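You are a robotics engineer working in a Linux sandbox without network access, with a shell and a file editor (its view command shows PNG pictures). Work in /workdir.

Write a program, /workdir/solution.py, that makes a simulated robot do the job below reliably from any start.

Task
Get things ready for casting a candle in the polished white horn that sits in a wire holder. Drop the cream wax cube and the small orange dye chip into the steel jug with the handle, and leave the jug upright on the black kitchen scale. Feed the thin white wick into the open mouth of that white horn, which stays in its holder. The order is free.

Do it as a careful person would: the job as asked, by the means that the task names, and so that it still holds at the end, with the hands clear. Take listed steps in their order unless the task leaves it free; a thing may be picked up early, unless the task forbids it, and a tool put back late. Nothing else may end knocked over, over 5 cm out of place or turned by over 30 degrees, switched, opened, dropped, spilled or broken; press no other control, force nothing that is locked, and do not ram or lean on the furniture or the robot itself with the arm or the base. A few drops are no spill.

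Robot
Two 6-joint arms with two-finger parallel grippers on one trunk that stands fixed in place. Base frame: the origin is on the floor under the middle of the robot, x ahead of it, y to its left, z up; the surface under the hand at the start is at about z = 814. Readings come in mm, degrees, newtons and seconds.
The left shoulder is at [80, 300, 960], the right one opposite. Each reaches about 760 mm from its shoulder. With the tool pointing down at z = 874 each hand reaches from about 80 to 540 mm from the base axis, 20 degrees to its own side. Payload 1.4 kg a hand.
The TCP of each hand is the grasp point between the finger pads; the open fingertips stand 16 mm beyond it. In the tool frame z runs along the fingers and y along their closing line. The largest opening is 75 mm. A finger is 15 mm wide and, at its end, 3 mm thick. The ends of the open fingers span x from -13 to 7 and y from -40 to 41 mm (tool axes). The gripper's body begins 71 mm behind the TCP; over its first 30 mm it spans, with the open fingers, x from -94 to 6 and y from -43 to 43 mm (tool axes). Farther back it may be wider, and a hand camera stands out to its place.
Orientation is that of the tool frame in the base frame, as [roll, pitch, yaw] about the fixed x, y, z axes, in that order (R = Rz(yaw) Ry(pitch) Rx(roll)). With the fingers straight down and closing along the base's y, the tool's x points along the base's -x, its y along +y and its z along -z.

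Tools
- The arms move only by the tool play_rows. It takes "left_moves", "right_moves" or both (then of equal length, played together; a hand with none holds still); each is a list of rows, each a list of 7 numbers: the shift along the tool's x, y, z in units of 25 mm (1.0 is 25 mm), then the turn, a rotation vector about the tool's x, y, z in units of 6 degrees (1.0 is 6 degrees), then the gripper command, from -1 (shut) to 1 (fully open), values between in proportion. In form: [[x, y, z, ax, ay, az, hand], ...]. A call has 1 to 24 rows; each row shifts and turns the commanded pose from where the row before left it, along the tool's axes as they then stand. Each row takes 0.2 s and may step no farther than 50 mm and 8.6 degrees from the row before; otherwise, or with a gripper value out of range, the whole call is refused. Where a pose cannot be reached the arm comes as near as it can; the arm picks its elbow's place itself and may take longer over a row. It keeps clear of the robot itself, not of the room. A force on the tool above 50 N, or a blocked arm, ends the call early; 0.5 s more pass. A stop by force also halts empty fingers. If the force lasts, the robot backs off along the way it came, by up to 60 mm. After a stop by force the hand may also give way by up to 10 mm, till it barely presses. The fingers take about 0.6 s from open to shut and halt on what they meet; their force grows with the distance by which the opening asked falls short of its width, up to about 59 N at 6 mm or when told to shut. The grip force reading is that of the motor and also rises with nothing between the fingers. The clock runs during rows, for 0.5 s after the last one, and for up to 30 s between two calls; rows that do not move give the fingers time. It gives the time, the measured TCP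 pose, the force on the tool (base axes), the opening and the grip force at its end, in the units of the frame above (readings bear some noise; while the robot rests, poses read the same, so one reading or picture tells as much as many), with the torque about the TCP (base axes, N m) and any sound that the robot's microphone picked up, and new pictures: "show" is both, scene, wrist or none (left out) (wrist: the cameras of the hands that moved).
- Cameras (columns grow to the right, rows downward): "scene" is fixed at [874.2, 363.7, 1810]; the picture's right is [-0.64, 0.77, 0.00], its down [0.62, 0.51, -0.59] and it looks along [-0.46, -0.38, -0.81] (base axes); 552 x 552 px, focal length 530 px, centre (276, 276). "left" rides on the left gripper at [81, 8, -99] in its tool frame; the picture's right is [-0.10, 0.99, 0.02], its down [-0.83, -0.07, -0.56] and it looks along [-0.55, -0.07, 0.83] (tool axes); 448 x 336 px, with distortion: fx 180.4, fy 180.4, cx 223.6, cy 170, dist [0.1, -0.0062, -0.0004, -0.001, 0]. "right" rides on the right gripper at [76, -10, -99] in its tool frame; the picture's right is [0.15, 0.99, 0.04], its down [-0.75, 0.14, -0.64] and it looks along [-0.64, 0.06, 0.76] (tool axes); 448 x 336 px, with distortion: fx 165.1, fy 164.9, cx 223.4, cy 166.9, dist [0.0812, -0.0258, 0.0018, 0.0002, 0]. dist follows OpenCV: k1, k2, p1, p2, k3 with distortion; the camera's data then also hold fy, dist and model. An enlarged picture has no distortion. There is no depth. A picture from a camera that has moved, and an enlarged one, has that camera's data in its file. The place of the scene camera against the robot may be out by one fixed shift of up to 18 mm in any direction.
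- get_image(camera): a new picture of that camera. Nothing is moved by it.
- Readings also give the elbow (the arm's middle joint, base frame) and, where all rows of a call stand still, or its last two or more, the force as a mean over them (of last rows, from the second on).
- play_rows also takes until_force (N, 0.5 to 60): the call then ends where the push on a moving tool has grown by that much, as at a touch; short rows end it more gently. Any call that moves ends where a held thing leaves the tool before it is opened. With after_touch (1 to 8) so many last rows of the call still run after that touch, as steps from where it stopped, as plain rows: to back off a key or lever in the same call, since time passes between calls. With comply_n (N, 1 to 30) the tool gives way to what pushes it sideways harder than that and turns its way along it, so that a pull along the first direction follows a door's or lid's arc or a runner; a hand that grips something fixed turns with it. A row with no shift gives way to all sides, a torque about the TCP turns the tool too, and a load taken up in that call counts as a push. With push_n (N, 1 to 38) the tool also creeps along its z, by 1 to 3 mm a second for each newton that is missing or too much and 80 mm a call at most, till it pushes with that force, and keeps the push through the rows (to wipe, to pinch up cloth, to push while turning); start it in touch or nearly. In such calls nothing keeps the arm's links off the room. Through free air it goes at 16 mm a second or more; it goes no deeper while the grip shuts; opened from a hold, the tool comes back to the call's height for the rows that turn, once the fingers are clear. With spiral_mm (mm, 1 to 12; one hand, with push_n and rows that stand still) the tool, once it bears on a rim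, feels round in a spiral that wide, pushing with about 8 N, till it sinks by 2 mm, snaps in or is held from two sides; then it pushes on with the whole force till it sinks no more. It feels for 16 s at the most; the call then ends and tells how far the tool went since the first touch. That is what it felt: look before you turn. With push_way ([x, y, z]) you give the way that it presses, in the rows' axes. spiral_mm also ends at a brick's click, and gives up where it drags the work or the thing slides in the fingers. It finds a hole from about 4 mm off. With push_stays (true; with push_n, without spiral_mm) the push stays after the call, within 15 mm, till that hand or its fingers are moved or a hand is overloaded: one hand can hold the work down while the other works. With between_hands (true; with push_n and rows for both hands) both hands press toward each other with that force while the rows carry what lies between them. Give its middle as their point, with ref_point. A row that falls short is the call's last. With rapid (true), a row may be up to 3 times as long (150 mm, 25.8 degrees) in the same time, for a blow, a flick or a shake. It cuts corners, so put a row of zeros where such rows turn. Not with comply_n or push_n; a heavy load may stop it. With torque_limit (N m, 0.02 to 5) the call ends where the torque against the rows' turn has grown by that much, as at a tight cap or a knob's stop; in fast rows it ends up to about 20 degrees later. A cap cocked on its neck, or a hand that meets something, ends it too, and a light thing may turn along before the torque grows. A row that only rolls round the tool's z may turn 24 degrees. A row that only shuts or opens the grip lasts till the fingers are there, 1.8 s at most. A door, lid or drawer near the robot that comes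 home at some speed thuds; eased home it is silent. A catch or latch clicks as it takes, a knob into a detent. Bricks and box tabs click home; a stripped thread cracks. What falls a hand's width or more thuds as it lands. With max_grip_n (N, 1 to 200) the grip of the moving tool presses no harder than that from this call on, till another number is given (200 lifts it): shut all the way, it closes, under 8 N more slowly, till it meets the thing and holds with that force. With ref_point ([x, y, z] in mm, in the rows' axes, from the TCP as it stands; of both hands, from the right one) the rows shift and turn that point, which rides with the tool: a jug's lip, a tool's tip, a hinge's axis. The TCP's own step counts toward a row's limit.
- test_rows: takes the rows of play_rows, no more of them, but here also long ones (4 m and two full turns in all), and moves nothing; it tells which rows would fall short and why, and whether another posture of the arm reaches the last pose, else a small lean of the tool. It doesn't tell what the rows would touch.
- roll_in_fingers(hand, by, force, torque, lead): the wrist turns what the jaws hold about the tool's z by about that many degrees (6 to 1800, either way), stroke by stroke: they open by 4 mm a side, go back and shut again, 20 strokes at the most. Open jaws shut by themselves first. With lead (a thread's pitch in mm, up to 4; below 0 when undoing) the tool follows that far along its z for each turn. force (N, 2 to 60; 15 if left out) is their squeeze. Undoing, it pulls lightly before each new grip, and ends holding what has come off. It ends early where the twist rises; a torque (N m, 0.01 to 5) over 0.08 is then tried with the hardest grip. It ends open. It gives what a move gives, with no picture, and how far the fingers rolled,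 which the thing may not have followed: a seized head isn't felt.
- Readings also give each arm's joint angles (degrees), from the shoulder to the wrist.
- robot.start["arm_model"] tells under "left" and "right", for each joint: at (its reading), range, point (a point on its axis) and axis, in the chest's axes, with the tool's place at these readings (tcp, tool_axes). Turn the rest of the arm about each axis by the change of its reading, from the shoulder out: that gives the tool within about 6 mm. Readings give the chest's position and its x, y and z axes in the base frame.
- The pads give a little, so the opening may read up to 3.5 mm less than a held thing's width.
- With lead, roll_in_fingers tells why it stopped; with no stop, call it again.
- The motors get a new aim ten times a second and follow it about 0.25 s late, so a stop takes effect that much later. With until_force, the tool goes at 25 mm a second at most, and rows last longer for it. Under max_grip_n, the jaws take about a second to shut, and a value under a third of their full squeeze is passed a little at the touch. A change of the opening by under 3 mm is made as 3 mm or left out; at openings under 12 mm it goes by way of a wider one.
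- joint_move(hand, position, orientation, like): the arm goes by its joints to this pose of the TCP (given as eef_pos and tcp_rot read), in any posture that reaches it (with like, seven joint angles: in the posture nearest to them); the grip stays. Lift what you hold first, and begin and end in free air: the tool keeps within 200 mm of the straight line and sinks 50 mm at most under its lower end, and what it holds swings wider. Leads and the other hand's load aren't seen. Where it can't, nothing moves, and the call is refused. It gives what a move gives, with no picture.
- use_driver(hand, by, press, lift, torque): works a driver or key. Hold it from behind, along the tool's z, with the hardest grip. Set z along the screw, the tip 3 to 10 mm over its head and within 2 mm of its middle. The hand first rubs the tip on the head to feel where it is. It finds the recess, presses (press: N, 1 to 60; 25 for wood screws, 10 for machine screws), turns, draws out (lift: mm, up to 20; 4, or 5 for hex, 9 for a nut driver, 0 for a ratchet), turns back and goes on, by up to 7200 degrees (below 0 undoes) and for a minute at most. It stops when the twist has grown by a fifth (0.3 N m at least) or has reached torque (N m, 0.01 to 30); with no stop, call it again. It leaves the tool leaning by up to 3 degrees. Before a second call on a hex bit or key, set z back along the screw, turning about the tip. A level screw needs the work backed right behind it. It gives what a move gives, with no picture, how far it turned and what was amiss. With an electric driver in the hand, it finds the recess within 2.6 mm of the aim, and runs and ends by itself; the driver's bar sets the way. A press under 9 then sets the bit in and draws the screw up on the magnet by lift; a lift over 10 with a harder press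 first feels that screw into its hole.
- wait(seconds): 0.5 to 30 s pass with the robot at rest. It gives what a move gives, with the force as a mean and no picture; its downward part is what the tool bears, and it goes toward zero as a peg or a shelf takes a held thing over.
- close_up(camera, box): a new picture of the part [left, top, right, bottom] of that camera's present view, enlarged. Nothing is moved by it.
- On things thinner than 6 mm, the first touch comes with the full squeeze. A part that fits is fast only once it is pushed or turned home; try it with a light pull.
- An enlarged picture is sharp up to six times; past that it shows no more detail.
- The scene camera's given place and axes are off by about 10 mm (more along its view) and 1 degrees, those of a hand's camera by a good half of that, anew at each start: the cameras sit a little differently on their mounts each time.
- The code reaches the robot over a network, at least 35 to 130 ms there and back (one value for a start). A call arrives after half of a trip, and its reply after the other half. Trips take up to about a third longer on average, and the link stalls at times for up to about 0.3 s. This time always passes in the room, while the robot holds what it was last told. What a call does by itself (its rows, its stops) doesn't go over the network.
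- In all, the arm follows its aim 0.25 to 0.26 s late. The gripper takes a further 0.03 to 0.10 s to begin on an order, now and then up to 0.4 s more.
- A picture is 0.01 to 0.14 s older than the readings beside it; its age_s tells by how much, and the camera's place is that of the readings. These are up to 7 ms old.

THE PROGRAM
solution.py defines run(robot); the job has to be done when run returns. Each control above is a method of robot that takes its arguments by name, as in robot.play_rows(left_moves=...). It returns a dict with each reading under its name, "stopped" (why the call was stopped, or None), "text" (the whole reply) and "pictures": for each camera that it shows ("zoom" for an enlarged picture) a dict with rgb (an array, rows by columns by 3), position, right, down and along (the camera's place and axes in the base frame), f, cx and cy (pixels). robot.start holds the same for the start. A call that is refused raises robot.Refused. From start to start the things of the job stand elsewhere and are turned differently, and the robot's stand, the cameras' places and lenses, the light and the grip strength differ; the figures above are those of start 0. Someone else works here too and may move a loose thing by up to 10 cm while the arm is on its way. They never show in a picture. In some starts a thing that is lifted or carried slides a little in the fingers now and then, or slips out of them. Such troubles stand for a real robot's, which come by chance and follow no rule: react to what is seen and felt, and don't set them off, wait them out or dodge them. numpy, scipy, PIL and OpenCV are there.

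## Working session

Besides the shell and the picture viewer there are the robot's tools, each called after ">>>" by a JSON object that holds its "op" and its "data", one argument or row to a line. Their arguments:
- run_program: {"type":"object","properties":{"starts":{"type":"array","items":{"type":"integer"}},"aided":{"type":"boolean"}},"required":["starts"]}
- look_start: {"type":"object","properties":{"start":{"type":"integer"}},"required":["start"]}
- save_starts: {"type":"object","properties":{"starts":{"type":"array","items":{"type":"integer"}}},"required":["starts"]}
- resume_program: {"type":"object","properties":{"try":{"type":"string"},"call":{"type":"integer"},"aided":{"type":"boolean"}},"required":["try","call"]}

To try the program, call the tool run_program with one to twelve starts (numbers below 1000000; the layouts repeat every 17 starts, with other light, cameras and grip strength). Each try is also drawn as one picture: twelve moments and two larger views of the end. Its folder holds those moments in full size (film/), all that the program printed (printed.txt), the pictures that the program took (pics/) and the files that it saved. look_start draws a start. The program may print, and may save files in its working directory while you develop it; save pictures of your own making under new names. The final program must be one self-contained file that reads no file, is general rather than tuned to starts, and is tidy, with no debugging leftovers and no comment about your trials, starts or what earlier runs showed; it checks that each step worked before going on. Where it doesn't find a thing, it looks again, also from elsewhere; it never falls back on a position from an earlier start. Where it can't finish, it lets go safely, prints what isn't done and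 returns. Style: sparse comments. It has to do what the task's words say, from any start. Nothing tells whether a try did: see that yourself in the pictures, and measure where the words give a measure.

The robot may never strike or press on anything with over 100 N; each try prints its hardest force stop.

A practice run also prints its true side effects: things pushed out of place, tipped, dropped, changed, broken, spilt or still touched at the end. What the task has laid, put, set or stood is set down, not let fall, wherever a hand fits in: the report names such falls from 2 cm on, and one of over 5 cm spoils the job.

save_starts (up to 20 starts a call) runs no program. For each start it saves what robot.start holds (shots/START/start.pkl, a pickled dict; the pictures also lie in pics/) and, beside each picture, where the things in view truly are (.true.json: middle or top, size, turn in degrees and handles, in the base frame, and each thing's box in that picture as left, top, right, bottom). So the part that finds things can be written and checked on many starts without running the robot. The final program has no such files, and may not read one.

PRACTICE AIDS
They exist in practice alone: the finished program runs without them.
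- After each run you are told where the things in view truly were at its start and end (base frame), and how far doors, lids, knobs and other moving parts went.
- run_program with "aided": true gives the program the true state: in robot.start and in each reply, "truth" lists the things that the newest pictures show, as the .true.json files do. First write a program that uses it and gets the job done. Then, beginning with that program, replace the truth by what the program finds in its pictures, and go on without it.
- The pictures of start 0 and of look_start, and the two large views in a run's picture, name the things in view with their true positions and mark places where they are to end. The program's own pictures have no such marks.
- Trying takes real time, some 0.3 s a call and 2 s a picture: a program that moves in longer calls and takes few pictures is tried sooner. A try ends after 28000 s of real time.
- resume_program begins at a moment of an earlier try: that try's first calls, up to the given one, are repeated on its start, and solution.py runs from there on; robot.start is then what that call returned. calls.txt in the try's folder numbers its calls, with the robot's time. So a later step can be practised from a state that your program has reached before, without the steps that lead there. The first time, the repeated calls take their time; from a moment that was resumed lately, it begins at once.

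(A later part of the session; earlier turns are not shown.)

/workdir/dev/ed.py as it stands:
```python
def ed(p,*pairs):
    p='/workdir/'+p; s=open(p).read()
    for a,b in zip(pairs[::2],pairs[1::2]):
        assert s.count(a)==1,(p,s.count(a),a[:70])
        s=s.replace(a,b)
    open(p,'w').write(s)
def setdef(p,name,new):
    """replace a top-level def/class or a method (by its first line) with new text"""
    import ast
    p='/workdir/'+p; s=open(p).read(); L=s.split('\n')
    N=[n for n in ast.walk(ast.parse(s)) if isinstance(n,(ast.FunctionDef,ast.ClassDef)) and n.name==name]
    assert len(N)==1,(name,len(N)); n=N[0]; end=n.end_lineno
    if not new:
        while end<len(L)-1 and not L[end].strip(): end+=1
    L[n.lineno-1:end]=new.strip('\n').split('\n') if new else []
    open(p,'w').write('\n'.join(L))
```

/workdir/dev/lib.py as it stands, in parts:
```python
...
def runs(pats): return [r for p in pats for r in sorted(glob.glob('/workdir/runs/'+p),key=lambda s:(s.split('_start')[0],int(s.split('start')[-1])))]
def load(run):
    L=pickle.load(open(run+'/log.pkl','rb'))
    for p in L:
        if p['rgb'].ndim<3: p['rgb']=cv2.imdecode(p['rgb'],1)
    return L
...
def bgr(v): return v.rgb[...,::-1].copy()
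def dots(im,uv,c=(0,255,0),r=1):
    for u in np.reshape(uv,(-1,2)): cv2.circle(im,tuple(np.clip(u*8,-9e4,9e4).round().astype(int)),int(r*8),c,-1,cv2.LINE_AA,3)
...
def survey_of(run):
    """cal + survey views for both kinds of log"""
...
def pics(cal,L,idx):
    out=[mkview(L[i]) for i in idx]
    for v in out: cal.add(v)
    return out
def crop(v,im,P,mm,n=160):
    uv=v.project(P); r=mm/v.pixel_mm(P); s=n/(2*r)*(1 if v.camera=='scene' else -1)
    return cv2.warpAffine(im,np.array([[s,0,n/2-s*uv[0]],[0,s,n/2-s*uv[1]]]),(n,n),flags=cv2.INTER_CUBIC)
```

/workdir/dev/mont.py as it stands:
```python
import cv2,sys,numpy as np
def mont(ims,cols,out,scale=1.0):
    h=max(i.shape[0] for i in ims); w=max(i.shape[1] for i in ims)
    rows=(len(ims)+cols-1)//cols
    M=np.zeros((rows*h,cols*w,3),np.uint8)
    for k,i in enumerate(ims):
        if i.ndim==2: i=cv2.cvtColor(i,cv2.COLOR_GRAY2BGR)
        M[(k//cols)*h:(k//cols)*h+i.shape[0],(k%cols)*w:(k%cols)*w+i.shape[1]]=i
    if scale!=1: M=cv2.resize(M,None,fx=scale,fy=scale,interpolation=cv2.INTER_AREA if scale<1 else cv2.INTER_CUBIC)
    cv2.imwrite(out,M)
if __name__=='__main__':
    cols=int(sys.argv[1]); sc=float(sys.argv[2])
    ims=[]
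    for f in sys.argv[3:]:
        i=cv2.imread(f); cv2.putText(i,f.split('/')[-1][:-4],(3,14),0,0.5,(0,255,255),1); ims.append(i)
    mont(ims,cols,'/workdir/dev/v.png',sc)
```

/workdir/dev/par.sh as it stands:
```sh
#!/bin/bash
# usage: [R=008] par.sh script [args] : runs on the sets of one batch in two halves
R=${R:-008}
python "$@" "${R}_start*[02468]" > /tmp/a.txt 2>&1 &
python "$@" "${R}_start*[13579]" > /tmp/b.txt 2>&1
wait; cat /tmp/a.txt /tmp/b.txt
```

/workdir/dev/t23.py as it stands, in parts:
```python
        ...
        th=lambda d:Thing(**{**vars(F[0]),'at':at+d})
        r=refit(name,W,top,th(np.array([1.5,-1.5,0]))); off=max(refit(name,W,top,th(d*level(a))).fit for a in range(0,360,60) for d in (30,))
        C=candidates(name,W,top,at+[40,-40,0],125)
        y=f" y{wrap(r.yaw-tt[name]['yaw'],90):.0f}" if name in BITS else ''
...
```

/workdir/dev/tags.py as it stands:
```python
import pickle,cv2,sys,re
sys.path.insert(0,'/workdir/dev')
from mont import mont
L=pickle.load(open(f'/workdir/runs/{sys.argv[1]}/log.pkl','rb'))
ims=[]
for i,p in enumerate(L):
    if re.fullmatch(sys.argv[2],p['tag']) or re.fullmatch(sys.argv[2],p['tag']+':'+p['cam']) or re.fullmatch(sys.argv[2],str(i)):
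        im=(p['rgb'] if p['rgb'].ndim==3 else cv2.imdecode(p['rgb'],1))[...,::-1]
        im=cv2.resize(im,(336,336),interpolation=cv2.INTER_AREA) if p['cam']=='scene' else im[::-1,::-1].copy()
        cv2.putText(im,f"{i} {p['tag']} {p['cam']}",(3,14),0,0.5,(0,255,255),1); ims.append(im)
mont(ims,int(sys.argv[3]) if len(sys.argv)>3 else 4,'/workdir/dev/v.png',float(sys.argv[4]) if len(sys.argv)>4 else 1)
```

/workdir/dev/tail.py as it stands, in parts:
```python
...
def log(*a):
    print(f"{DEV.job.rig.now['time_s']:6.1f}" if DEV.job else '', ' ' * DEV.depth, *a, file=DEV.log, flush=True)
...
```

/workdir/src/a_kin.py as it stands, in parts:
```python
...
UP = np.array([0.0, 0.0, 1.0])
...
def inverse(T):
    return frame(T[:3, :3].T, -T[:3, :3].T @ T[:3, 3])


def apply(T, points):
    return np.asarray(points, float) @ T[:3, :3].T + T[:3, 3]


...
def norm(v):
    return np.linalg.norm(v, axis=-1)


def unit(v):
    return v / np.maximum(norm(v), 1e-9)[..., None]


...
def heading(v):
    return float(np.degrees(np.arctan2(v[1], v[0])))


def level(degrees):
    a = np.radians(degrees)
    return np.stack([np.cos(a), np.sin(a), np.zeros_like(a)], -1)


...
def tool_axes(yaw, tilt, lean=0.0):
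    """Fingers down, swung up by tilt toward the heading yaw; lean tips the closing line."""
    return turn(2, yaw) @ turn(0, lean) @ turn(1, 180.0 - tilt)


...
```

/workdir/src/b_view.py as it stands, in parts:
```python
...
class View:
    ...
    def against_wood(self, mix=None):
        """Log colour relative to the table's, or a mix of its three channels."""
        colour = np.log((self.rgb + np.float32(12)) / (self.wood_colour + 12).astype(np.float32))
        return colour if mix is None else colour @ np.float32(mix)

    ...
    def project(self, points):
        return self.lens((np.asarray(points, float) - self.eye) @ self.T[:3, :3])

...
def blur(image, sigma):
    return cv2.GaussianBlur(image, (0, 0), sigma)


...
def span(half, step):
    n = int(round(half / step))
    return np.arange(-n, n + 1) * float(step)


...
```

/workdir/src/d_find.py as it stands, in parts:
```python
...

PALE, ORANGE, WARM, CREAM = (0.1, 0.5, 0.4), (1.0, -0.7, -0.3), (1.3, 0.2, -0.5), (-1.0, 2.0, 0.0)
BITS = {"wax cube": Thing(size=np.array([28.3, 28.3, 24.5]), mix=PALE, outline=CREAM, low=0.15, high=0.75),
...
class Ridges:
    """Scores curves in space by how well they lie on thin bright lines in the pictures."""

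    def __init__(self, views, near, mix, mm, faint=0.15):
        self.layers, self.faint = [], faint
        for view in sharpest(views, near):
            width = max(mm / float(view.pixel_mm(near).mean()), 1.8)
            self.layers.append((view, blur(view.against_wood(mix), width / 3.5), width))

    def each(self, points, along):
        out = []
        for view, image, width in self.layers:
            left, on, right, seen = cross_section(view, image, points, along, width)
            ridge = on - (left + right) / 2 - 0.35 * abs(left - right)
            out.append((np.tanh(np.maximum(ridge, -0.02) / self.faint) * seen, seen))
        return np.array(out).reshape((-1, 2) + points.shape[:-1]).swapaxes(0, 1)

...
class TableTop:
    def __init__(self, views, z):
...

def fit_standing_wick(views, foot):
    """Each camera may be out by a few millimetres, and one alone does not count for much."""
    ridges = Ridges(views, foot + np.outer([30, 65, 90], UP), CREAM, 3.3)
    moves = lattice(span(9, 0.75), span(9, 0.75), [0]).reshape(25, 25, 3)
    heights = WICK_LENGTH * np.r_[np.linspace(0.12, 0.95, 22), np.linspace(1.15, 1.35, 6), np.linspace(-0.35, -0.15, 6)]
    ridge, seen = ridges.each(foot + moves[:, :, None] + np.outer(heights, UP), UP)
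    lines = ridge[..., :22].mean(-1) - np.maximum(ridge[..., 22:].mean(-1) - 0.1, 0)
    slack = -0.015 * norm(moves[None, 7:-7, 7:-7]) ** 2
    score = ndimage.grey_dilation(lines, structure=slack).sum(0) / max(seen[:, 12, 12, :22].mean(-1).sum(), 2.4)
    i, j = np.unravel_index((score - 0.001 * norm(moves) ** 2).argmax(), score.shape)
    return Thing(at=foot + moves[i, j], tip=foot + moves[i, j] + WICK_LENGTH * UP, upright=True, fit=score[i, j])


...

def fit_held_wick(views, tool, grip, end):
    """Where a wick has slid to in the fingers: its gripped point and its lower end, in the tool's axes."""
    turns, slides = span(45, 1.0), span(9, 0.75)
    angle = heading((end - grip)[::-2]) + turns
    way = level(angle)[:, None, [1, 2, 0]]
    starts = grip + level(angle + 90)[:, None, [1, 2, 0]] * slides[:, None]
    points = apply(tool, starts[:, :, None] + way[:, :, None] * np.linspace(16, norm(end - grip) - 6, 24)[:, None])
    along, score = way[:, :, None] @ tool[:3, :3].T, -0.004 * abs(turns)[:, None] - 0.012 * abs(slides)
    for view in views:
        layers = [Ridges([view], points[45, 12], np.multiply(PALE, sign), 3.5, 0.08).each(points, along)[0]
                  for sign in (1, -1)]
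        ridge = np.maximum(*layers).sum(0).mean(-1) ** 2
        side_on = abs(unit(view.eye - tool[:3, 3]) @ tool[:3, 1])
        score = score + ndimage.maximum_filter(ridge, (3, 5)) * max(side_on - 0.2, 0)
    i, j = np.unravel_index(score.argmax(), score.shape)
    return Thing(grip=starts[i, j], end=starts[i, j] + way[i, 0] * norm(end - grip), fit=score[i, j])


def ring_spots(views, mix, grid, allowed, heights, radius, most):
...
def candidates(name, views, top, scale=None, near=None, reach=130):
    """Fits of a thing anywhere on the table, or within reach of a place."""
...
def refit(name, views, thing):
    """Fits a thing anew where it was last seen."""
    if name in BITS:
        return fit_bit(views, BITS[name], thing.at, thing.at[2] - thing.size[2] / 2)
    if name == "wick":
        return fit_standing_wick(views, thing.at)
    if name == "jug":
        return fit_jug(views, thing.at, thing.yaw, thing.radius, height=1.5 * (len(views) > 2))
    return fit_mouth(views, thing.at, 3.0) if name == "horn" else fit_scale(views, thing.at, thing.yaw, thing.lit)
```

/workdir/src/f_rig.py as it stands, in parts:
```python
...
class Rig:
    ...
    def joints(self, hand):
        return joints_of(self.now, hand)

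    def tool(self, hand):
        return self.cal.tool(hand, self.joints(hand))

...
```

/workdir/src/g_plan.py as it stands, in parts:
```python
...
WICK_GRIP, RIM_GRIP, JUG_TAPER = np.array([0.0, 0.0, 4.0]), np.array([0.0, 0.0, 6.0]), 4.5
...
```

View /workdir/dev/v.png

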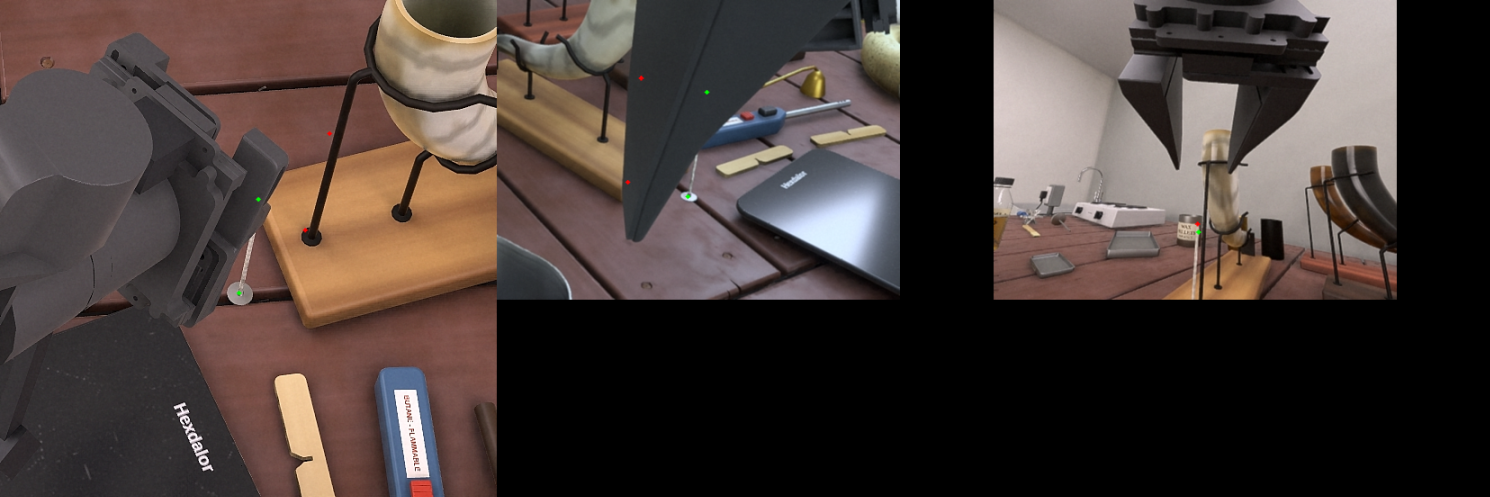

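```bash
cd /workdir && grep -v -E 'settle|travel|refit .* 24 pic' runs/011_start20/log.txt | cut -c1-135 | sed -n '20,140p' | grep -v -E 'cands (horn|scale)'
```

```text
  56.9   refit horn slr pic 36 [ 701.1  -29.5 1035. ] fit 0.53 err [-0.9  0.1 -3. ]
  56.9   feed left at [ 681.7  -19.5 1056.2] t82 off0 o16 room12 cost3
  68.4   jaws 16 -> 16.2 0.0 call 56
  70.2   cands wick sr [657.3 -15.8 810.1] fit 0.40 err [ -34.7   13.2 -130.9] | [711.6 -41.  810.1] fit 0.28 err [  19.6  -12.  -130.9
  70.2  choose wax cube left at [453.5  30.7 829.7] t8 off-15 o51 room33 cost1
  70.2  choose dye chip left at [414.6 -74.5 828. ] t23 off-27 o36 room16 cost5
  70.2  == wax cube call 59 pic 38
  70.2   choose wax cube left at [453.5  30.7 829.7] t8 off-15 o51 room33 cost1
  76.1   refit wax cube slr pic 41 [454.3  28.  822.6] fit 0.53 err [-1.7 -1.   0.6] dyaw 2 size [26.8 26.7 25. ]
  76.1   choose wax cube left at [452.9  29.5 830. ] t8 off-12 o51 room33 cost1
  80.8   refit wax cube slr pic 44 [454.3  27.7 822.3] fit 0.56 err [-1.7 -1.3  0.3] dyaw 2 size [26.5 27.5 24.4]
  86.2   jaws 0 -> 27.9 16.6 call 71
  88.9   drop left at [490.  184.1 933.1] t22 off0 o37 room12 cost0
  93.0   refit jug slr pic 47 [494.7 182.8 934.1] fit 0.50 err [-1.5  0.3  0.1] dyaw 2
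  93.0   drop left at [490.5 184.  932.9] t22 off0 o37 room12 cost0
  98.2    !! call 80 ['heard: thud']
  99.4   jaws 39 -> 39.0 0.1 call 80
 101.4   cands wax cube slr [605.8 220.3 821.4] fit 0.11 err [97.8 46.3 -4.6] dyaw 3 size [29.8 28.9 22.6] | [401.9 230.9 822.1] fit 0.
 101.4  choose dye chip left at [414.6 -74.5 828. ] t23 off-27 o36 room16 cost5
 101.4  == dye chip call 84 pic 50
 101.4   choose dye chip left at [414.6 -74.5 828. ] t23 off-27 o36 room16 cost5
 106.7   refit dye chip slr pic 53 [415.5 -77.9 814.9] fit 0.58 err [-1.5  0.1  0.9] dyaw -21 size [14.  14.   9.6]
 106.7   choose dye chip left at [415.5 -74.4 828.1] t23 off-44 o38 room19 cost4
 111.4   refit dye chip slr pic 56 [415.5 -77.9 814.9] fit 0.63 err [-1.5  0.1  0.9] dyaw -21 size [14.  14.   9.6]
 116.2   jaws 0 -> 13.5 16.0 call 95
 118.8   drop left at [490.8 183.9 940.6] t22 off0 o24 room20 cost0
 125.5   refit jug slr pic 59 [494.7 182.7 934.2] fit 0.55 err [-1.6  0.2  0.2] dyaw 3
 125.5   drop left at [490.8 183.7 940.8] t22 off0 o24 room20 cost0
 129.0    !! call 104 ['heard: thud']
 130.2   jaws 24 -> 24.3 0.1 call 104
 132.2   cands dye chip slr [491.  140.5 814.8] fit 0.00 err [ -5.  -42.5 -28.2] dyaw 34 size [13.6 13.7  9.5] | [512.2 318.  814.9] fi
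 132.2  choose jug left at [517.3 215.1 926.2] t48 off-31 o30 room5 cost18
 132.2  == jug call 108 pic 62
 135.9   refit scale slr pic 65 [ 424.  -206.3  827.1] fit 0.60 err [-1.   4.7  1.1]
 135.9   choose jug left at [517.3 215.1 926.2] t48 off-31 o30 room5 cost18
 139.3   refit jug slr pic 68 [494.1 182.1 933.6] fit 0.62 err [-2.1 -0.4 -0.4] dyaw -4
 139.3   choose jug left at [520.3 211.7 925.6] t48 off-37 o30 room5 cost18
 143.9   refit jug slr pic 71 [494.3 184.8 933. ] fit 0.55 err [-1.9  2.3 -1. ] dyaw -10
 147.5   jaws 0 -> 6.6 54.1 call 124
 147.5   carry left at [520.3 211.7 968.5] t48 off-37 o8 room66 cost0
 148.8   !! call 126 ['stopped in row 7 (left hand): the held thing left the tool; the commanded pose is now the measured one']
 151.1  == back call 126 pic 71
 151.1  
 153.2   jaws 30 -> 30.0 0.0 call 128
 157.7  == survey call 130 pic 71
 176.9  cands jug 24 [492.4 188.5 934.6] fit 0.64 err [-2.1  0.9  0.6] dyaw -1
 176.9  choose jug left at [519.6 216.8 926.6] t48 off-40 o30 room4 cost18
 176.9  == jug call 159 pic 95
 176.9   refit scale slr pic 98 [ 423.2 -206.   827.1] fit 0.58 err [-1.8  5.   1.1]
 176.9   choose jug left at [519.6 216.8 926.6] t48 off-40 o30 room4 cost18
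 190.7   refit jug slr pic 101 [492.6 188.1 933.8] fit 0.57 err [-1.9  0.5 -0.2] dyaw -5
 190.7   choose jug left at [521.8 214.7 925.8] t48 off-44 o30 room5 cost18
 194.1   refit jug slr pic 104 [494.5 190.7 932.5] fit 0.58 err [-0.   3.1 -1.5] dyaw -3
 197.7   jaws 0 -> 6.3 54.4 call 173
 197.7   carry left at [521.8 214.7 969.2] t48 off-44 o8 room67 cost0
 199.0   !! call 175 ['stopped in row 7 (left hand): the held thing left the tool; the commanded pose is now the measured one']
 201.4  == back call 175 pic 104
 201.4  
 203.6   jaws 30 -> 30.0 0.0 call 177
 208.2  == survey call 179 pic 104
 224.5  cands jug 24 [500.2 195.9 934.6] fit 0.64 err [-2.5  1.1  0.6] dyaw -3
 224.5  choose jug left at [530.6 221.  926.6] t48 off-47 o30 room4 cost18
 224.5  == jug call 208 pic 128
 224.5   refit scale slr pic 131 [ 423.3 -206.3  827.1] fit 0.59 err [-1.7  4.7  1.1]
 224.5   choose jug left at [530.6 221.  926.6] t48 off-47 o30 room4 cost18
 241.2   refit jug slr pic 134 [500.6 196.1 933.7] fit 0.55 err [-2.1  1.3 -0.3] dyaw 1
 241.2   choose jug left at [528.8 223.3 925.7] t48 off-43 o30 room4 cost18
 244.7   refit jug slr pic 137 [501.8 195.6 932.8] fit 0.55 err [-0.9  0.8 -1.2] dyaw -2
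 248.3   jaws 0 -> 6.6 54.2 call 222
 248.3   carry left at [528.7 223.2 969.2] t48 off-43 o8 room30 cost0
 251.7    !! call 225 ['stopped in row 2 (left hand): the held thing left the tool; the commanded pose is now the measured one']
 252.8  == back call 225 pic 137
 252.8  
 255.0   jaws 30 -> 30.0 0.0 call 227
 259.6  == survey call 229 pic 137
 277.1  cands jug 24 [541.5 217.2 934.2] fit 0.67 err [-2.4  0.6  0.2] dyaw 3 | [ 584.1 -670.9  951.2] fit 0.21 err [  40.2 -887.5   17
 277.1  choose jug left at [561.1 251.5 926.2] t48 off-31 o30 room5 cost18
 277.1  == jug call 258 pic 161
 277.1   refit scale slr pic 164 [ 423.7 -206.2  827.1] fit 0.60 err [-1.3  4.8  1.1]
 277.1   choose jug left at [561.1 251.5 926.2] t48 off-31 o30 room5 cost18
 293.8   refit jug slr pic 167 [541.1 216.7 933.7] fit 0.61 err [-2.8  0.1 -0.3] dyaw 1
 293.8   choose jug left at [561.7 250.6 925.7] t48 off-32 o30 room5 cost18
 297.1   refit jug slr pic 170 [539.8 217.6 932.4] fit 0.42 err [-4.1  1.  -1.6] dyaw -172
 300.6   jaws 0 -> 6.6 53.6 call 272
 300.6   carry left at [561.7 250.6 968.9] t48 off-32 o8 room39 cost0
 314.1   refit scale slr pic 173 [ 424.  -206.4  827.1] fit 0.47 err [-1.   4.6  1.1]
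 322.1   jaws 30 -> 29.7 0.0 call 286
 330.5   refit jug slr pic 176 [ 439.8 -206.   951.6] fit 0.61 err [-1.7  2.2  0.6] dyaw -2
 330.5   refit scale slr pic 176 [ 424.4 -204.9  827.1] fit 0.56 err [-0.6  6.1  1.1]
 330.5  == back call 292 pic 176
 330.5  
 330.5  cpu 66 pics 176
```

```bash
cd /workdir && sed -n '/ 244.7   refit/,/ 255.0/p;/ 297.1   refit/,/ 322.1/p' runs/011_start20/log.txt | cut -c1-140; sed -n '124,127p' runs/011_start20/calls.txt | cut -c1-300; python dev/tags.py 011_start20 '68|69|70|170|171|172' 3 1
```

```text
 244.7   refit jug slr pic 137 [501.8 195.6 932.8] fit 0.55 err [-0.9  0.8 -1.2] dyaw -2
 247.1   settle [-0.4 -1.5 -0.4] F [-0.4, 0.5, 1.7] open 30.0
 248.3   jaws 0 -> 6.6 54.2 call 222
 248.3   carry left at [528.7 223.2 969.2] t48 off-43 o8 room30 cost0
 251.7    !! call 225 ['stopped in row 2 (left hand): the held thing left the tool; the commanded pose is now the measured one']
 252.8  == back call 225 pic 137
 252.8  
 255.0   jaws 30 -> 30.0 0.0 call 227
 297.1   refit jug slr pic 170 [539.8 217.6 932.4] fit 0.42 err [-4.1  1.  -1.6] dyaw -172
 299.4   settle [-0.2 -1.6  0.2] F [0.5, 0.0, 1.7] open 30.0
 300.6   jaws 0 -> 6.6 53.6 call 272
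 300.6   carry left at [561.7 250.6 968.9] t48 off-32 o8 room39 cost0
 305.1   settle [ 0.2 -0.3  2.2] F [0.7, 1.5, -6.7] open 6.6
 308.3   settle [ 0.8 -1.  -0.8] F [-7.6, 4.6, -6.5] open 6.6
 311.5   settle [ 1.8 -1.4 -0. ] F [-7.0, 5.7, -8.2] open 6.6
 314.1   settle [ 0.8 -1.7 -0.8] F [-7.4, 9.7, -5.9] open 6.6
 314.1   cands scale slr [ 424.  -206.6  827.1] fit 0.47 err [-1.   4.4  1.1]
 314.1   refit scale slr pic 173 [ 424.  -206.4  827.1] fit 0.47 err [-1.   4.6  1.1]
 317.1   settle [ 0.7 -1.7 -0.3] F [-2.2, 2.2, -6.3] open 6.6
 322.1   jaws 30 -> 29.7 0.0 call 286
124 147.5 s play_rows
125 148.8 s play_rows
126 151.1 s play_rows
127 152.1 s play_rows
```

View /workdir/dev/v.png

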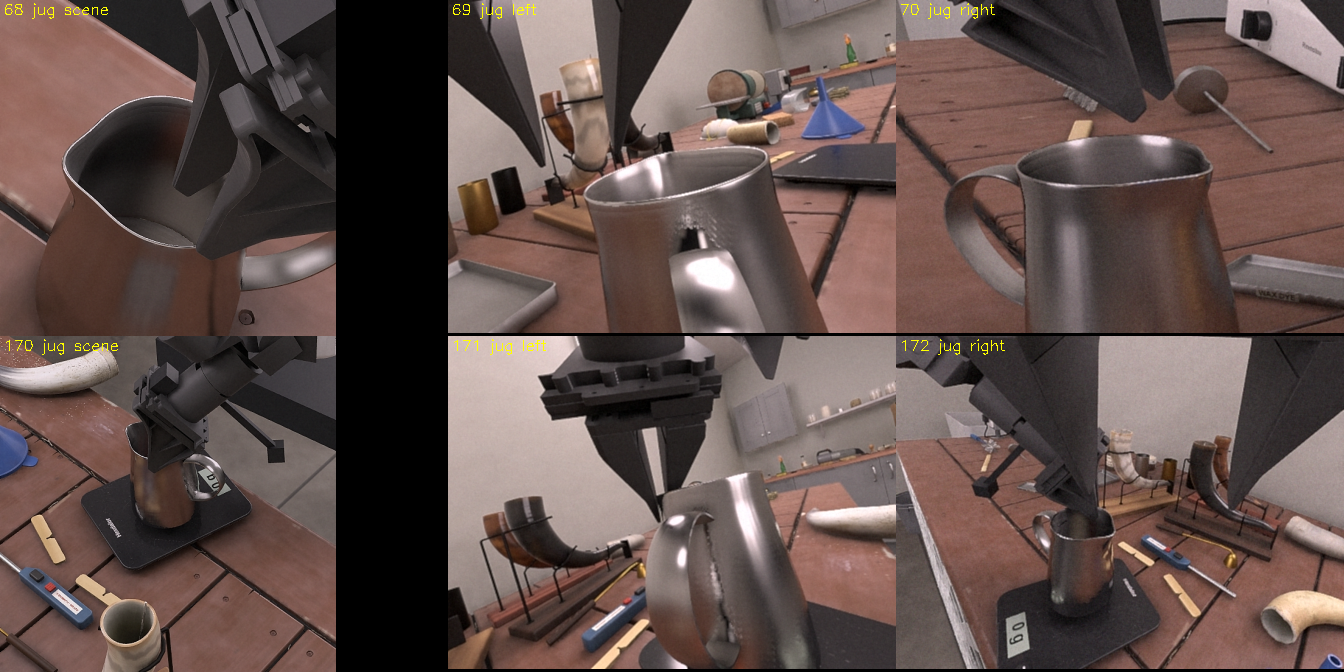

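```bash
cd /workdir && cat > /tmp/e.py <<'E'
import sys; sys.path.insert(0,'/workdir/dev')
from ed import *
D='src/d_find.py'
ed(D,'def __init__(self, views, near, mix, mm, faint=0.15):','def __init__(self, views, near, mix, mm, faint=0.15, darkest=-9.0):',
'blur(view.against_wood(mix), width / 3.5), width))','blur(np.maximum(view.against_wood(mix), darkest), width / 3.5), width))',
'def fit_standing_wick(views, foot):','def fit_standing_wick(views, foot, enough=2.4):',
'CREAM, 3.3)','CREAM, 3.3, darkest=-0.1)','.mean(-1).sum(), 2.4)','.mean(-1).sum(), enough)',
'return fit_standing_wick(views, thing.at)','return fit_standing_wick(views, thing.at, 1.7)')
ed('dev/t23.py','refit(name,W,top,th(np','refit(name,W,th(np','refit(name,W,top,th(d*','refit(name,W,th(d*','candidates(name,W,top,at+[40,-40,0],125)','candidates(name,W,top,None,at+[40,-40,0])')
E
python /tmp/e.py; R='0[01][81]' dev/par.sh dev/t23.py wick
```

```text
t2 S .85/.41 e1.2 | .88/.44 e1.3 c.88/.32 | .83/.51 e1.2 c.83/.42
t4 S .81/.15 e1.3 | .98/.49 e1.4 c.71/.49 | .82/.40 e2.0 c.68/.34
t6 S .96/.28 e.8 | .97/.39 e1.1 c.75/.22 | .96/.32 e.6 c.81/.29
t8 S .92/.25 e.8 | .95/.41 e1.9 c.82/.37 | .84/.32 e1.1 c.83/.35
10 S .81/.28 e1.5 | .74/.35 e1.3 c.74/.30 | .71/.33 e1.4 c.71/.32 | .81/.42 e1.7 c.81/.28 | .71/.40 e1.8 c.71/.44
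12 S .94/.15 e1.6 | .95/.38 e2.7 c.95/.34 | .80/.29 e.8 c.80/.29
14 S .88/.17 e.2 | .99/.41 e2.6 c.82/.33 | .94/.38 e2.0 c.78/.00
16 S .88/.17 e.0 | .89/.22 e1.1 c.89/.24 | .87/.27 e.5 c.87/.22
20 S .83/.12 e2.3 | .95/.49 e4.1 c.96/.43 | .82/.50 e2.4 c.83/.36
22 S .83/.06 e.8 | .96/.42 e4.4 c.76/.30 | .89/.40 e2.2 c.70/.28
24 S .83/.42 e1.3 | .67/.40 e2.0 c.22/.55 | .98/.61 e4.4 c.69/.50 | .93/.59 e2.3 c.72/.51
26 S .87/.27 e4.3 | .98/.52 e4.4 c.98/.47 | .90/.52 e4.0 c.89/.37
t5 S .86/.14 e1.5 | .97/.29 e2.4 c.97/.32 | .89/.28 e2.3 c.89/.28
t7 S .91/.21 e2.2 | .99/.45 e2.6 c.99/.32 | .89/.54 e4.1 c.89/.21
11 S .88/.23 e1.6 | 1.00/.33 e2.3 c1.00/.29 | .96/.37 e2.2 c.96/.20
13 S .83/.07 e.9 | .92/.33 e.1 c.69/.26 | .86/.27 e2.0 c.71/.28
21 S .81/.21 e.8 | .98/.37 e.8 c.98/.29 | .93/.41 e.8 c.93/.31
23 S .96/.24 e.7 | .95/.46 e.3 c.68/.28 | .92/.48 e.5 c.77/.15
25 S .86/.29 e.8 | .88/.46 e1.2 c.89/.48 | .67/.36 e2.0 c.67/.41
27 S .82/.11 e1.1 | .80/.31 e2.2 c.80/.38 | .76/.31 e2.3 c.75/.34
```

```bash
cd /workdir && grep -h 'refit jug\|cands jug' runs/0{08,11}*/log.txt | sed -E 's/\|.*//; s/.*(refit|cands) jug ([a-z0-9]+) .*fit ([0-9.]+) .*dyaw (-?[0-9]+).*/\2 \3 \4/' | awk '{a=$3<0?-$3:$3; if(a>12||$2<0.42) print; n++} END {print n}'; grep -h 'refit horn\|cands horn' runs/0{08,11}*/log.txt | sed -E 's/\|.*//; s/.*(refit|cands) horn ([a-z0-9]+) .*fit ([0-9.]+) err \[(.*)\].*/\2 \3 \4/' | awk '{e=sqrt($3*$3+$4*$4+$5*$5); if(e>6||$2<0.38) print; n++} END {print n}';  grep -h 'refit scale' runs/011*/log.txt | sed -E 's/.*fit ([0-9.]+) .*/\1/' | tr '\n' ' '; grep -h 'held wick' runs/0{08,11}*/log.txt | cut -c10-140
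```

```text
sr 0.40 4
slr 0.03 172
slr 0.51 147
slrslr 0.57 148
slrslr 0.58 29
slr 0.42 -172
24 0.37 169
27 0.41 171
27 0.19 -144
24 0.38 179
27 0.42 -179
27 0.16 -169
148
24 0.36  2.3  0.2 -2.8
sr 0.55  1.3 -5.2 -4.2
24 0.35  2.7 -0.9 -2.1
24 0.35  2.   0.5 -2.3
24 0.49  5.8  0.9 -4. 
sr 0.53  8.3  2.2 -2.4
24 0.36  1.8  1.  -2.8
48
0.60 0.58 0.59 0.60 0.47 0.56 0.64 0.42 0.55 0.59 0.42 0.54 0.65 0.52 0.60 0.47 0.47 0.48 0.44 0.50 0.49 0.57 0.42 0.51 0.62 0.49 0.54 0.71 0.46 0.64 held wick sl pic 35 fit 0.19 dgrip [0. 0. 0.] dend [ 0.8  0.  -1.3] err [ 4.1  1.5 -2.5] nominal [ 4.6  1.3 -2.4]
held wick slr pic 36 fit 0.05 dgrip [0. 0. 0.] dend [0. 0. 0.] err [ 1.4  1.1 -1.4] nominal [ 1.4  1.1 -1.4]
held wick slr pic 36 fit 0.00 dgrip [0. 0. 0.] dend [0. 0. 0.] err [-11.3  -0.1   3.8] nominal [-11.3  -0.1   3.8]
held wick sl pic 34 fit 0.58 dgrip [0. 0. 0.] dend [0. 0. 0.] err [2.4 2.3 0.8] nominal [2.4 2.3 0.8]
held wick sr pic 35 fit 0.13 dgrip [0. 0. 0.] dend [0. 0. 0.] err [-0.7 -0.3  0.9] nominal [-0.7 -0.3  0.9]
held wick sr pic 35 fit 0.31 dgrip [-0.4  0.   0.6] dend [-2.   0.   3.1] err [ 0.  -0.5  1.6] nominal [-1.7 -1.3  1.1]
held wick sl pic 35 fit 0.32 dgrip [-0.4  0.   0.6] dend [-0.4  0.   0.6] err [2.7 2.8 0.5] nominal [2.1 3.1 0.3]
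held wick sl pic 35 fit 0.32 dgrip [ 1.  0. -2.] dend [ 1.  0. -2.] err [-1.3  4.5 -0.2] nominal [0.8 3.8 0.2]
held wick sl pic 35 fit 0.34 dgrip [0. 0. 0.] dend [0. 0. 0.] err [0.4 2.9 1.2] nominal [0.4 2.9 1.2]
held wick slr pic 36 fit 0.39 dgrip [ 1.3  0.  -2.7] dend [-1.   0.   2.7] err [ 3.5  2.9 -1.4] nominal [ 4.   2.6 -1.1]
held wick slr pic 36 fit 0.00 dgrip [0. 0. 0.] dend [-0.  0.  0.] err [ 0.7  3.8 -2.8] nominal [ 0.7  3.8 -2.8]
held wick slr pic 36 fit 0.61 dgrip [-0.3  0.   0.7] dend [-0.3  0.   0.7] err [ 0.9  2.3 -0.2] nominal [ 0.3  2.6 -0.4]
held wick slr pic 36 fit 0.17 dgrip [0. 0. 0.] dend [0. 0. 0.] err [ 0.4  1.1 -0.9] nominal [ 0.4  1.1 -0.9]
held wick sl pic 35 fit 0.27 dgrip [ 2.   0.  -3.2] dend [ 2.   0.  -3.2] err [-0.3  5.6  1.9] nominal [3.1 4.3 2.7]
held wick sl pic 35 fit 0.32 dgrip [0. 0. 0.] dend [0. 0. 0.] err [ 3.   1.3 -0.6] nominal [ 3.   1.3 -0.6]
held wick slr pic 87 fit 0.15 dgrip [0. 0. 0.] dend [0. 0. 0.] err [-1.3 -6.7  1.5] nominal [-1.3 -6.7  1.5]
held wick slr pic 36 fit 0.37 dgrip [-0.5  0.   1.4] dend [-0.5  0.   1.4] err [ 1.8  1.8 -2.5] nominal [ 0.4  2.1 -2.9]
held wick sr pic 35 fit 0.02 dgrip [0. 0. 0.] dend [0. 0. 0.] err [ 4.  -3.5 -3.3] nominal [ 4.  -3.5 -3.3]
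held wick slr pic 36 fit 0.56 dgrip [0. 0. 0.] dend [0. 0. 0.] err [ 2.3  3.6 -1. ] nominal [ 2.3  3.6 -1. ]
```

```bash
cd /workdir && grep -H 'jug.*dyaw \(14[78]\|29\|169\|179\)' runs/0{08,11}*/log.txt | cut -c1-140; grep -H -B12 'err \[-11.3' runs/008*/log.txt | cut -c1-170; python dev/tags.py 008_start13 '33|34|35' 3 1
```

```text
runs/008_start2/log.txt:  96.2   cands jug slr [474.4 129.7 915.2] fit 0.53 err [-0.2 -4.6 -1.8] dyaw 2 | [452.7  80.  937.4] fit 0.24 err [
runs/008_start2/log.txt: 143.3   refit jug slr pic 66 [474.  135.  919.4] fit 0.51 err [-0.6  0.7  2.4] dyaw 147
runs/008_start2/log.txt: 143.3   refit jug slrslr pic 66 [474.1 134.9 919.4] fit 0.57 err [-0.5  0.5  2.4] dyaw 148
runs/008_start7/log.txt: 138.2   refit jug slrslr pic 66 [501.4 275.5 924.1] fit 0.58 err [-1.2  0.4 -0.9] dyaw 29
runs/011_start24/log.txt: 202.4  cands jug 24 [676.8 398.2 925.1] fit 0.37 err [-2.6 -0.   0.1] dyaw 169 | [693.8 435.7 912.8] fit 0.17 err 
runs/011_start24/log.txt: 235.8  cands jug 24 [677.4 398.9 924.6] fit 0.38 err [-2.   0.7 -0.4] dyaw 179 | [634.5 433.9 909.5] fit 0.18 err 
runs/008_start13/log.txt-  19.7   choose wick left at [564.7  -8.7 890.8] t63 off0 o40 room34 cost0
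runs/008_start13/log.txt-  34.9   travel left [529.8  11.4 967.4] lag [-0.7 -0.8  1.6] open 40.0
runs/008_start13/log.txt-  34.9   refit wick slr pic 30 [566.4 -10.2 804. ] fit 0.77 err [-1.9  1.1  0. ]
runs/008_start13/log.txt-  34.9   choose wick left at [562.8  -7.9 890.8] t63 off0 o40 room33 cost0
runs/008_start13/log.txt-  37.4   travel left [529.3  12.8 965.4] lag [ 0.6 -0.2 -0.4] open 40.0
runs/008_start13/log.txt-  39.3   settle [ 0.9 -0.1  0.9] F [-2.5, 1.9, 2.2] open 40.0
runs/008_start13/log.txt-  39.3   refit wick slr pic 33 [566.1 -10.5 804. ] fit 0.72 err [-1.8  0.8  0. ]
runs/008_start13/log.txt-  39.3   refit wick slrslr pic 33 [565.7 -10.2 804. ] fit 0.75 err [-2.3  1.1  0. ]
runs/008_start13/log.txt-  41.3   settle [ 0.2 -0.1  0.8] F [-5.0, 3.4, 0.3] open 40.0
runs/008_start13/log.txt-  44.4   jaws 0 -> 1.5 22.7 call 41
runs/008_start13/log.txt-  46.3   feed left at [ 651.8   70.7 1055.6] t74 off0 o16 room15 cost0
runs/008_start13/log.txt-  50.5   travel left [ 647.    76.3 1150.6] lag [ 0.   3.7 -3.6] open 1.5
runs/008_start13/log.txt:  50.5   held wick slr pic 36 fit 0.00 dgrip [0. 0. 0.] dend [0. 0. 0.] err [-11.3  -0.1   3.8] nominal [-11.3  -0.1   3.8]
```

View /workdir/dev/v.png

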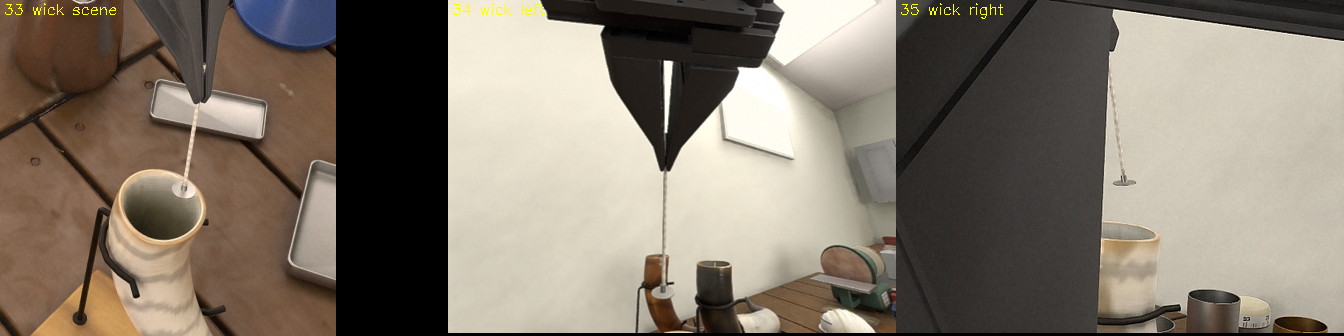

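```bash
cd /workdir && cat > /tmp/e.py <<'E'
import sys; sys.path.insert(0,'/workdir/dev')
from ed import *
setdef('src/d_find.py','fit_held_wick','''
def fit_held_wick(views, tool, grip, end):
    """Where a wick has slid to in the fingers: its gripped point and its lower end, in the tool's axes."""
    turns, slides = span(50, 1.0), span(12, 0.75)
    angle = heading((end - grip)[::-2]) + turns
    way = level(angle)[:, None, [1, 2, 0]]
    starts = grip + level(angle + 90)[:, None, [1, 2, 0]] * slides[:, None]
    points = apply(tool, starts[:, :, None] + way[:, :, None] * np.linspace(16, norm(end - grip) - 6, 24)[:, None])
    along, score = way[:, :, None] @ tool[:3, :3].T, -0.03 * abs(turns)[:, None] ** 0.5 - 0.002 * slides ** 2
    for view in views:
        ridge = np.maximum(*(Ridges([view], points[50, 16], mix, 3.5, 0.08, -0.3).each(points, along)[0]
                             for mix in (CREAM, YELLOWISH))).sum(0).mean(-1) ** 2
        side_on = abs(unit(view.eye - tool[:3, 3]) @ tool[:3, 1])
        slack = -0.015 * side_on ** 2 * (span(7, 1.0)[:, None] ** 2 + 0.5 * span(9, 0.75) ** 2)
        score = score + ndimage.grey_dilation(ridge, structure=slack) * np.clip(4 * side_on - 0.6, 0, 1)
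    i, j = np.unravel_index(score.argmax(), score.shape)
    return Thing(grip=starts[i, j], end=starts[i, j] + way[i, 0] * norm(end - grip), fit=score[i, j])
''')
ed('src/d_find.py','PALE, ORANGE, WARM, CREAM = (0.1, 0.5, 0.4), (1.0, -0.7, -0.3), (1.3, 0.2, -0.5), (-1.0, 2.0, 0.0)',
'PALE, CREAM, WARM = (0.1, 0.5, 0.4), (-1.0, 2.0, 0.0), (1.3, 0.2, -0.5)\nORANGE, YELLOWISH = (1.0, -0.7, -0.3), (1.0, 0.0, -1.3)')
ed('src/d_find.py','''Ridges([view], points[50, 16], mix, 3.5, 0.08, -0.3).each(points, along)[0]
                             for mix in (CREAM, YELLOWISH)))''','''Ridges([view], points[50, 16], mix, 3.5, 0.08, darkest).each(points, along)[0]
                             for mix, darkest in ((CREAM, -0.1), (YELLOWISH, -9.0))))''')
E
python /tmp/e.py; cat > dev/t25.py <<'E'
# replay of held-wick fits, with the nominal turned by some degrees
exec(open('/workdir/dev/lib.py').read())
import re
ims=[]
for run in runs(sys.argv[1:]):
    cal,V,T=survey_of(run); L=load(run); txt=open(run+'/log.txt').read()
    for m in re.finditer(r'held wick ([slr]+) pic (\d+)',txt):
        hand,tilt=re.findall(r'choose wick (\w+) at .*? t(\d+)',txt[:m.start()])[-1]
        W=pics(cal,L,range(int(m[2])-len(m[1]),int(m[2]))); tool=cal.tool(hand,W[0].joints[hand]); c=np.array(W[-1].truth['tabbed wick']['centre']); out=[]
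        for d in (0,-20,20,40):
            way=tool_axes(0,float(tilt)+d).T@-UP; r=fit_held_wick(W,tool,WICK_GRIP,WICK_GRIP+85*way)
            e=r.end+51*unit(r.grip-r.end)-apply(inverse(tool),c)
            out.append(f"{r.fit:.2f} a{heading((r.end-r.grip)[::-2])-float(tilt):.0f} e{e@np.cross(unit(r.end-r.grip),[0,1,0]):.1f}")
            if d==0:
                out[-1]+=f" y{e[1]:.1f}"
                for v in W:
                    if v.camera!=hand:
                        im=bgr(v); dots(im,v.project(apply(tool,[r.grip,r.end])),(0,0,255),3); ims.append(crop(v,im,apply(tool,r.end*.7),70,150))
        print(run[-11:],hand[0],[round(abs(unit(v.eye-tool[:3,3])@tool[:3,1]),2).item() for v in W if v.camera!=hand],' | '.join(out))
mont(ims,8,'/workdir/dev/v.png',1)
E
python dev/t25.py '008*' '011*'
```

```text
/008_start2 r [0.54] 1.00 a0 e1.9 y-0.5 | 0.88 a-3 e3.1 | 0.86 a0 e1.9 | 0.81 a0 e1.9
/008_start4 l [0.54] 0.90 a0 e5.3 y3.6 | 0.79 a2 e4.0 | 0.78 a2 e4.0 | 0.72 a2 e4.0
/008_start5 l [0.7] 0.68 a0 e-2.4 y3.8 | 0.54 a1 e-3.0 | 0.56 a1 e-3.0 | 0.51 a1 e-3.0
/008_start6 l [0.54] 0.89 a0 e1.7 y2.9 | 0.76 a2 e0.3 | 0.79 a5 e-1.0 | 0.73 a5 e-1.0
/008_start7 l [0.63, 0.92] 1.14 a-2 e3.5 y4.0 | 1.06 a-3 e3.3 | 1.04 a-2 e3.5 | 0.98 a-2 e3.5
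/008_start8 l [0.08, 0.88] 0.00 a0 e0.7 y3.8 | 0.00 a-20 e11.9 | 0.00 a20 e-10.6 | 0.00 a40 e-20.6
008_start11 l [0.42] 0.87 a0 e4.0 y2.8 | 0.73 a0 e4.0 | 0.75 a4 e2.3 | 0.70 a40 e-17.6
008_start12 l [0.26, 0.94] 0.34 a0 e1.0 y1.5 | 0.22 a-8 e4.8 | 0.25 a13 e-6.5 | 0.17 a10 e-4.8
008_start13 l [0.28, 0.96] 0.02 a-1 e-5.1 y-4.0 | 0.15 a-20 e4.9 | 0.00 a20 e-22.2 | 0.02 a40 e-32.9
008_start14 l [0.78] 0.99 a0 e3.0 y2.9 | 0.86 a0 e3.0 | 0.87 a3 e1.8 | 0.81 a3 e1.8
008_start16 r [0.37] 0.71 a0 e0.8 y0.1 | 0.58 a0 e0.8 | 0.59 a3 e-0.4 | 0.53 a3 e-0.4
011_start20 l [0.59, 0.95] 1.09 a0 e-0.0 y2.4 | 0.97 a1 e0.2 | 0.96 a1 e0.2 | 0.90 a1 e0.2
011_start21 l [0.41, 0.97] 0.87 a0 e0.8 y1.1 | 0.73 a-1 e1.4 | 0.74 a2 e0.3 | 0.68 a1 e0.9
011_start22 l [0.52] 0.95 a0 e-0.3 y5.1 | 0.82 a3 e-1.5 | 0.85 a5 e-2.8 | 0.78 a5 e-2.8
011_start23 l [0.52] 0.90 a0 e2.3 y2.3 | 0.77 a2 e1.8 | 0.80 a5 e-0.0 | 0.74 a5 e-0.0
011_start24 r [0.4, 0.93] 0.66 a0 e-1.4 y-5.1 | 0.57 a-30 e13.8 | 0.54 a2 e-2.8 | 0.00 a40 e-26.7
011_start25 l [0.67, 0.87] 0.78 a0 e1.5 y2.1 | 0.65 a0 e1.5 | 0.52 a0 e1.5 | 0.46 a0 e1.5
011_start26 r [0.24] 0.19 a0 e3.8 y-2.6 | 0.06 a-4 e6.7 | 0.20 a20 e-5.3 | 0.07 a18 e-4.2
011_start27 l [0.81, 0.96] 0.96 a0 e0.8 y4.2 | 0.83 a1 e1.0 | 0.83 a1 e1.0 | 0.78 a1 e1.0
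```

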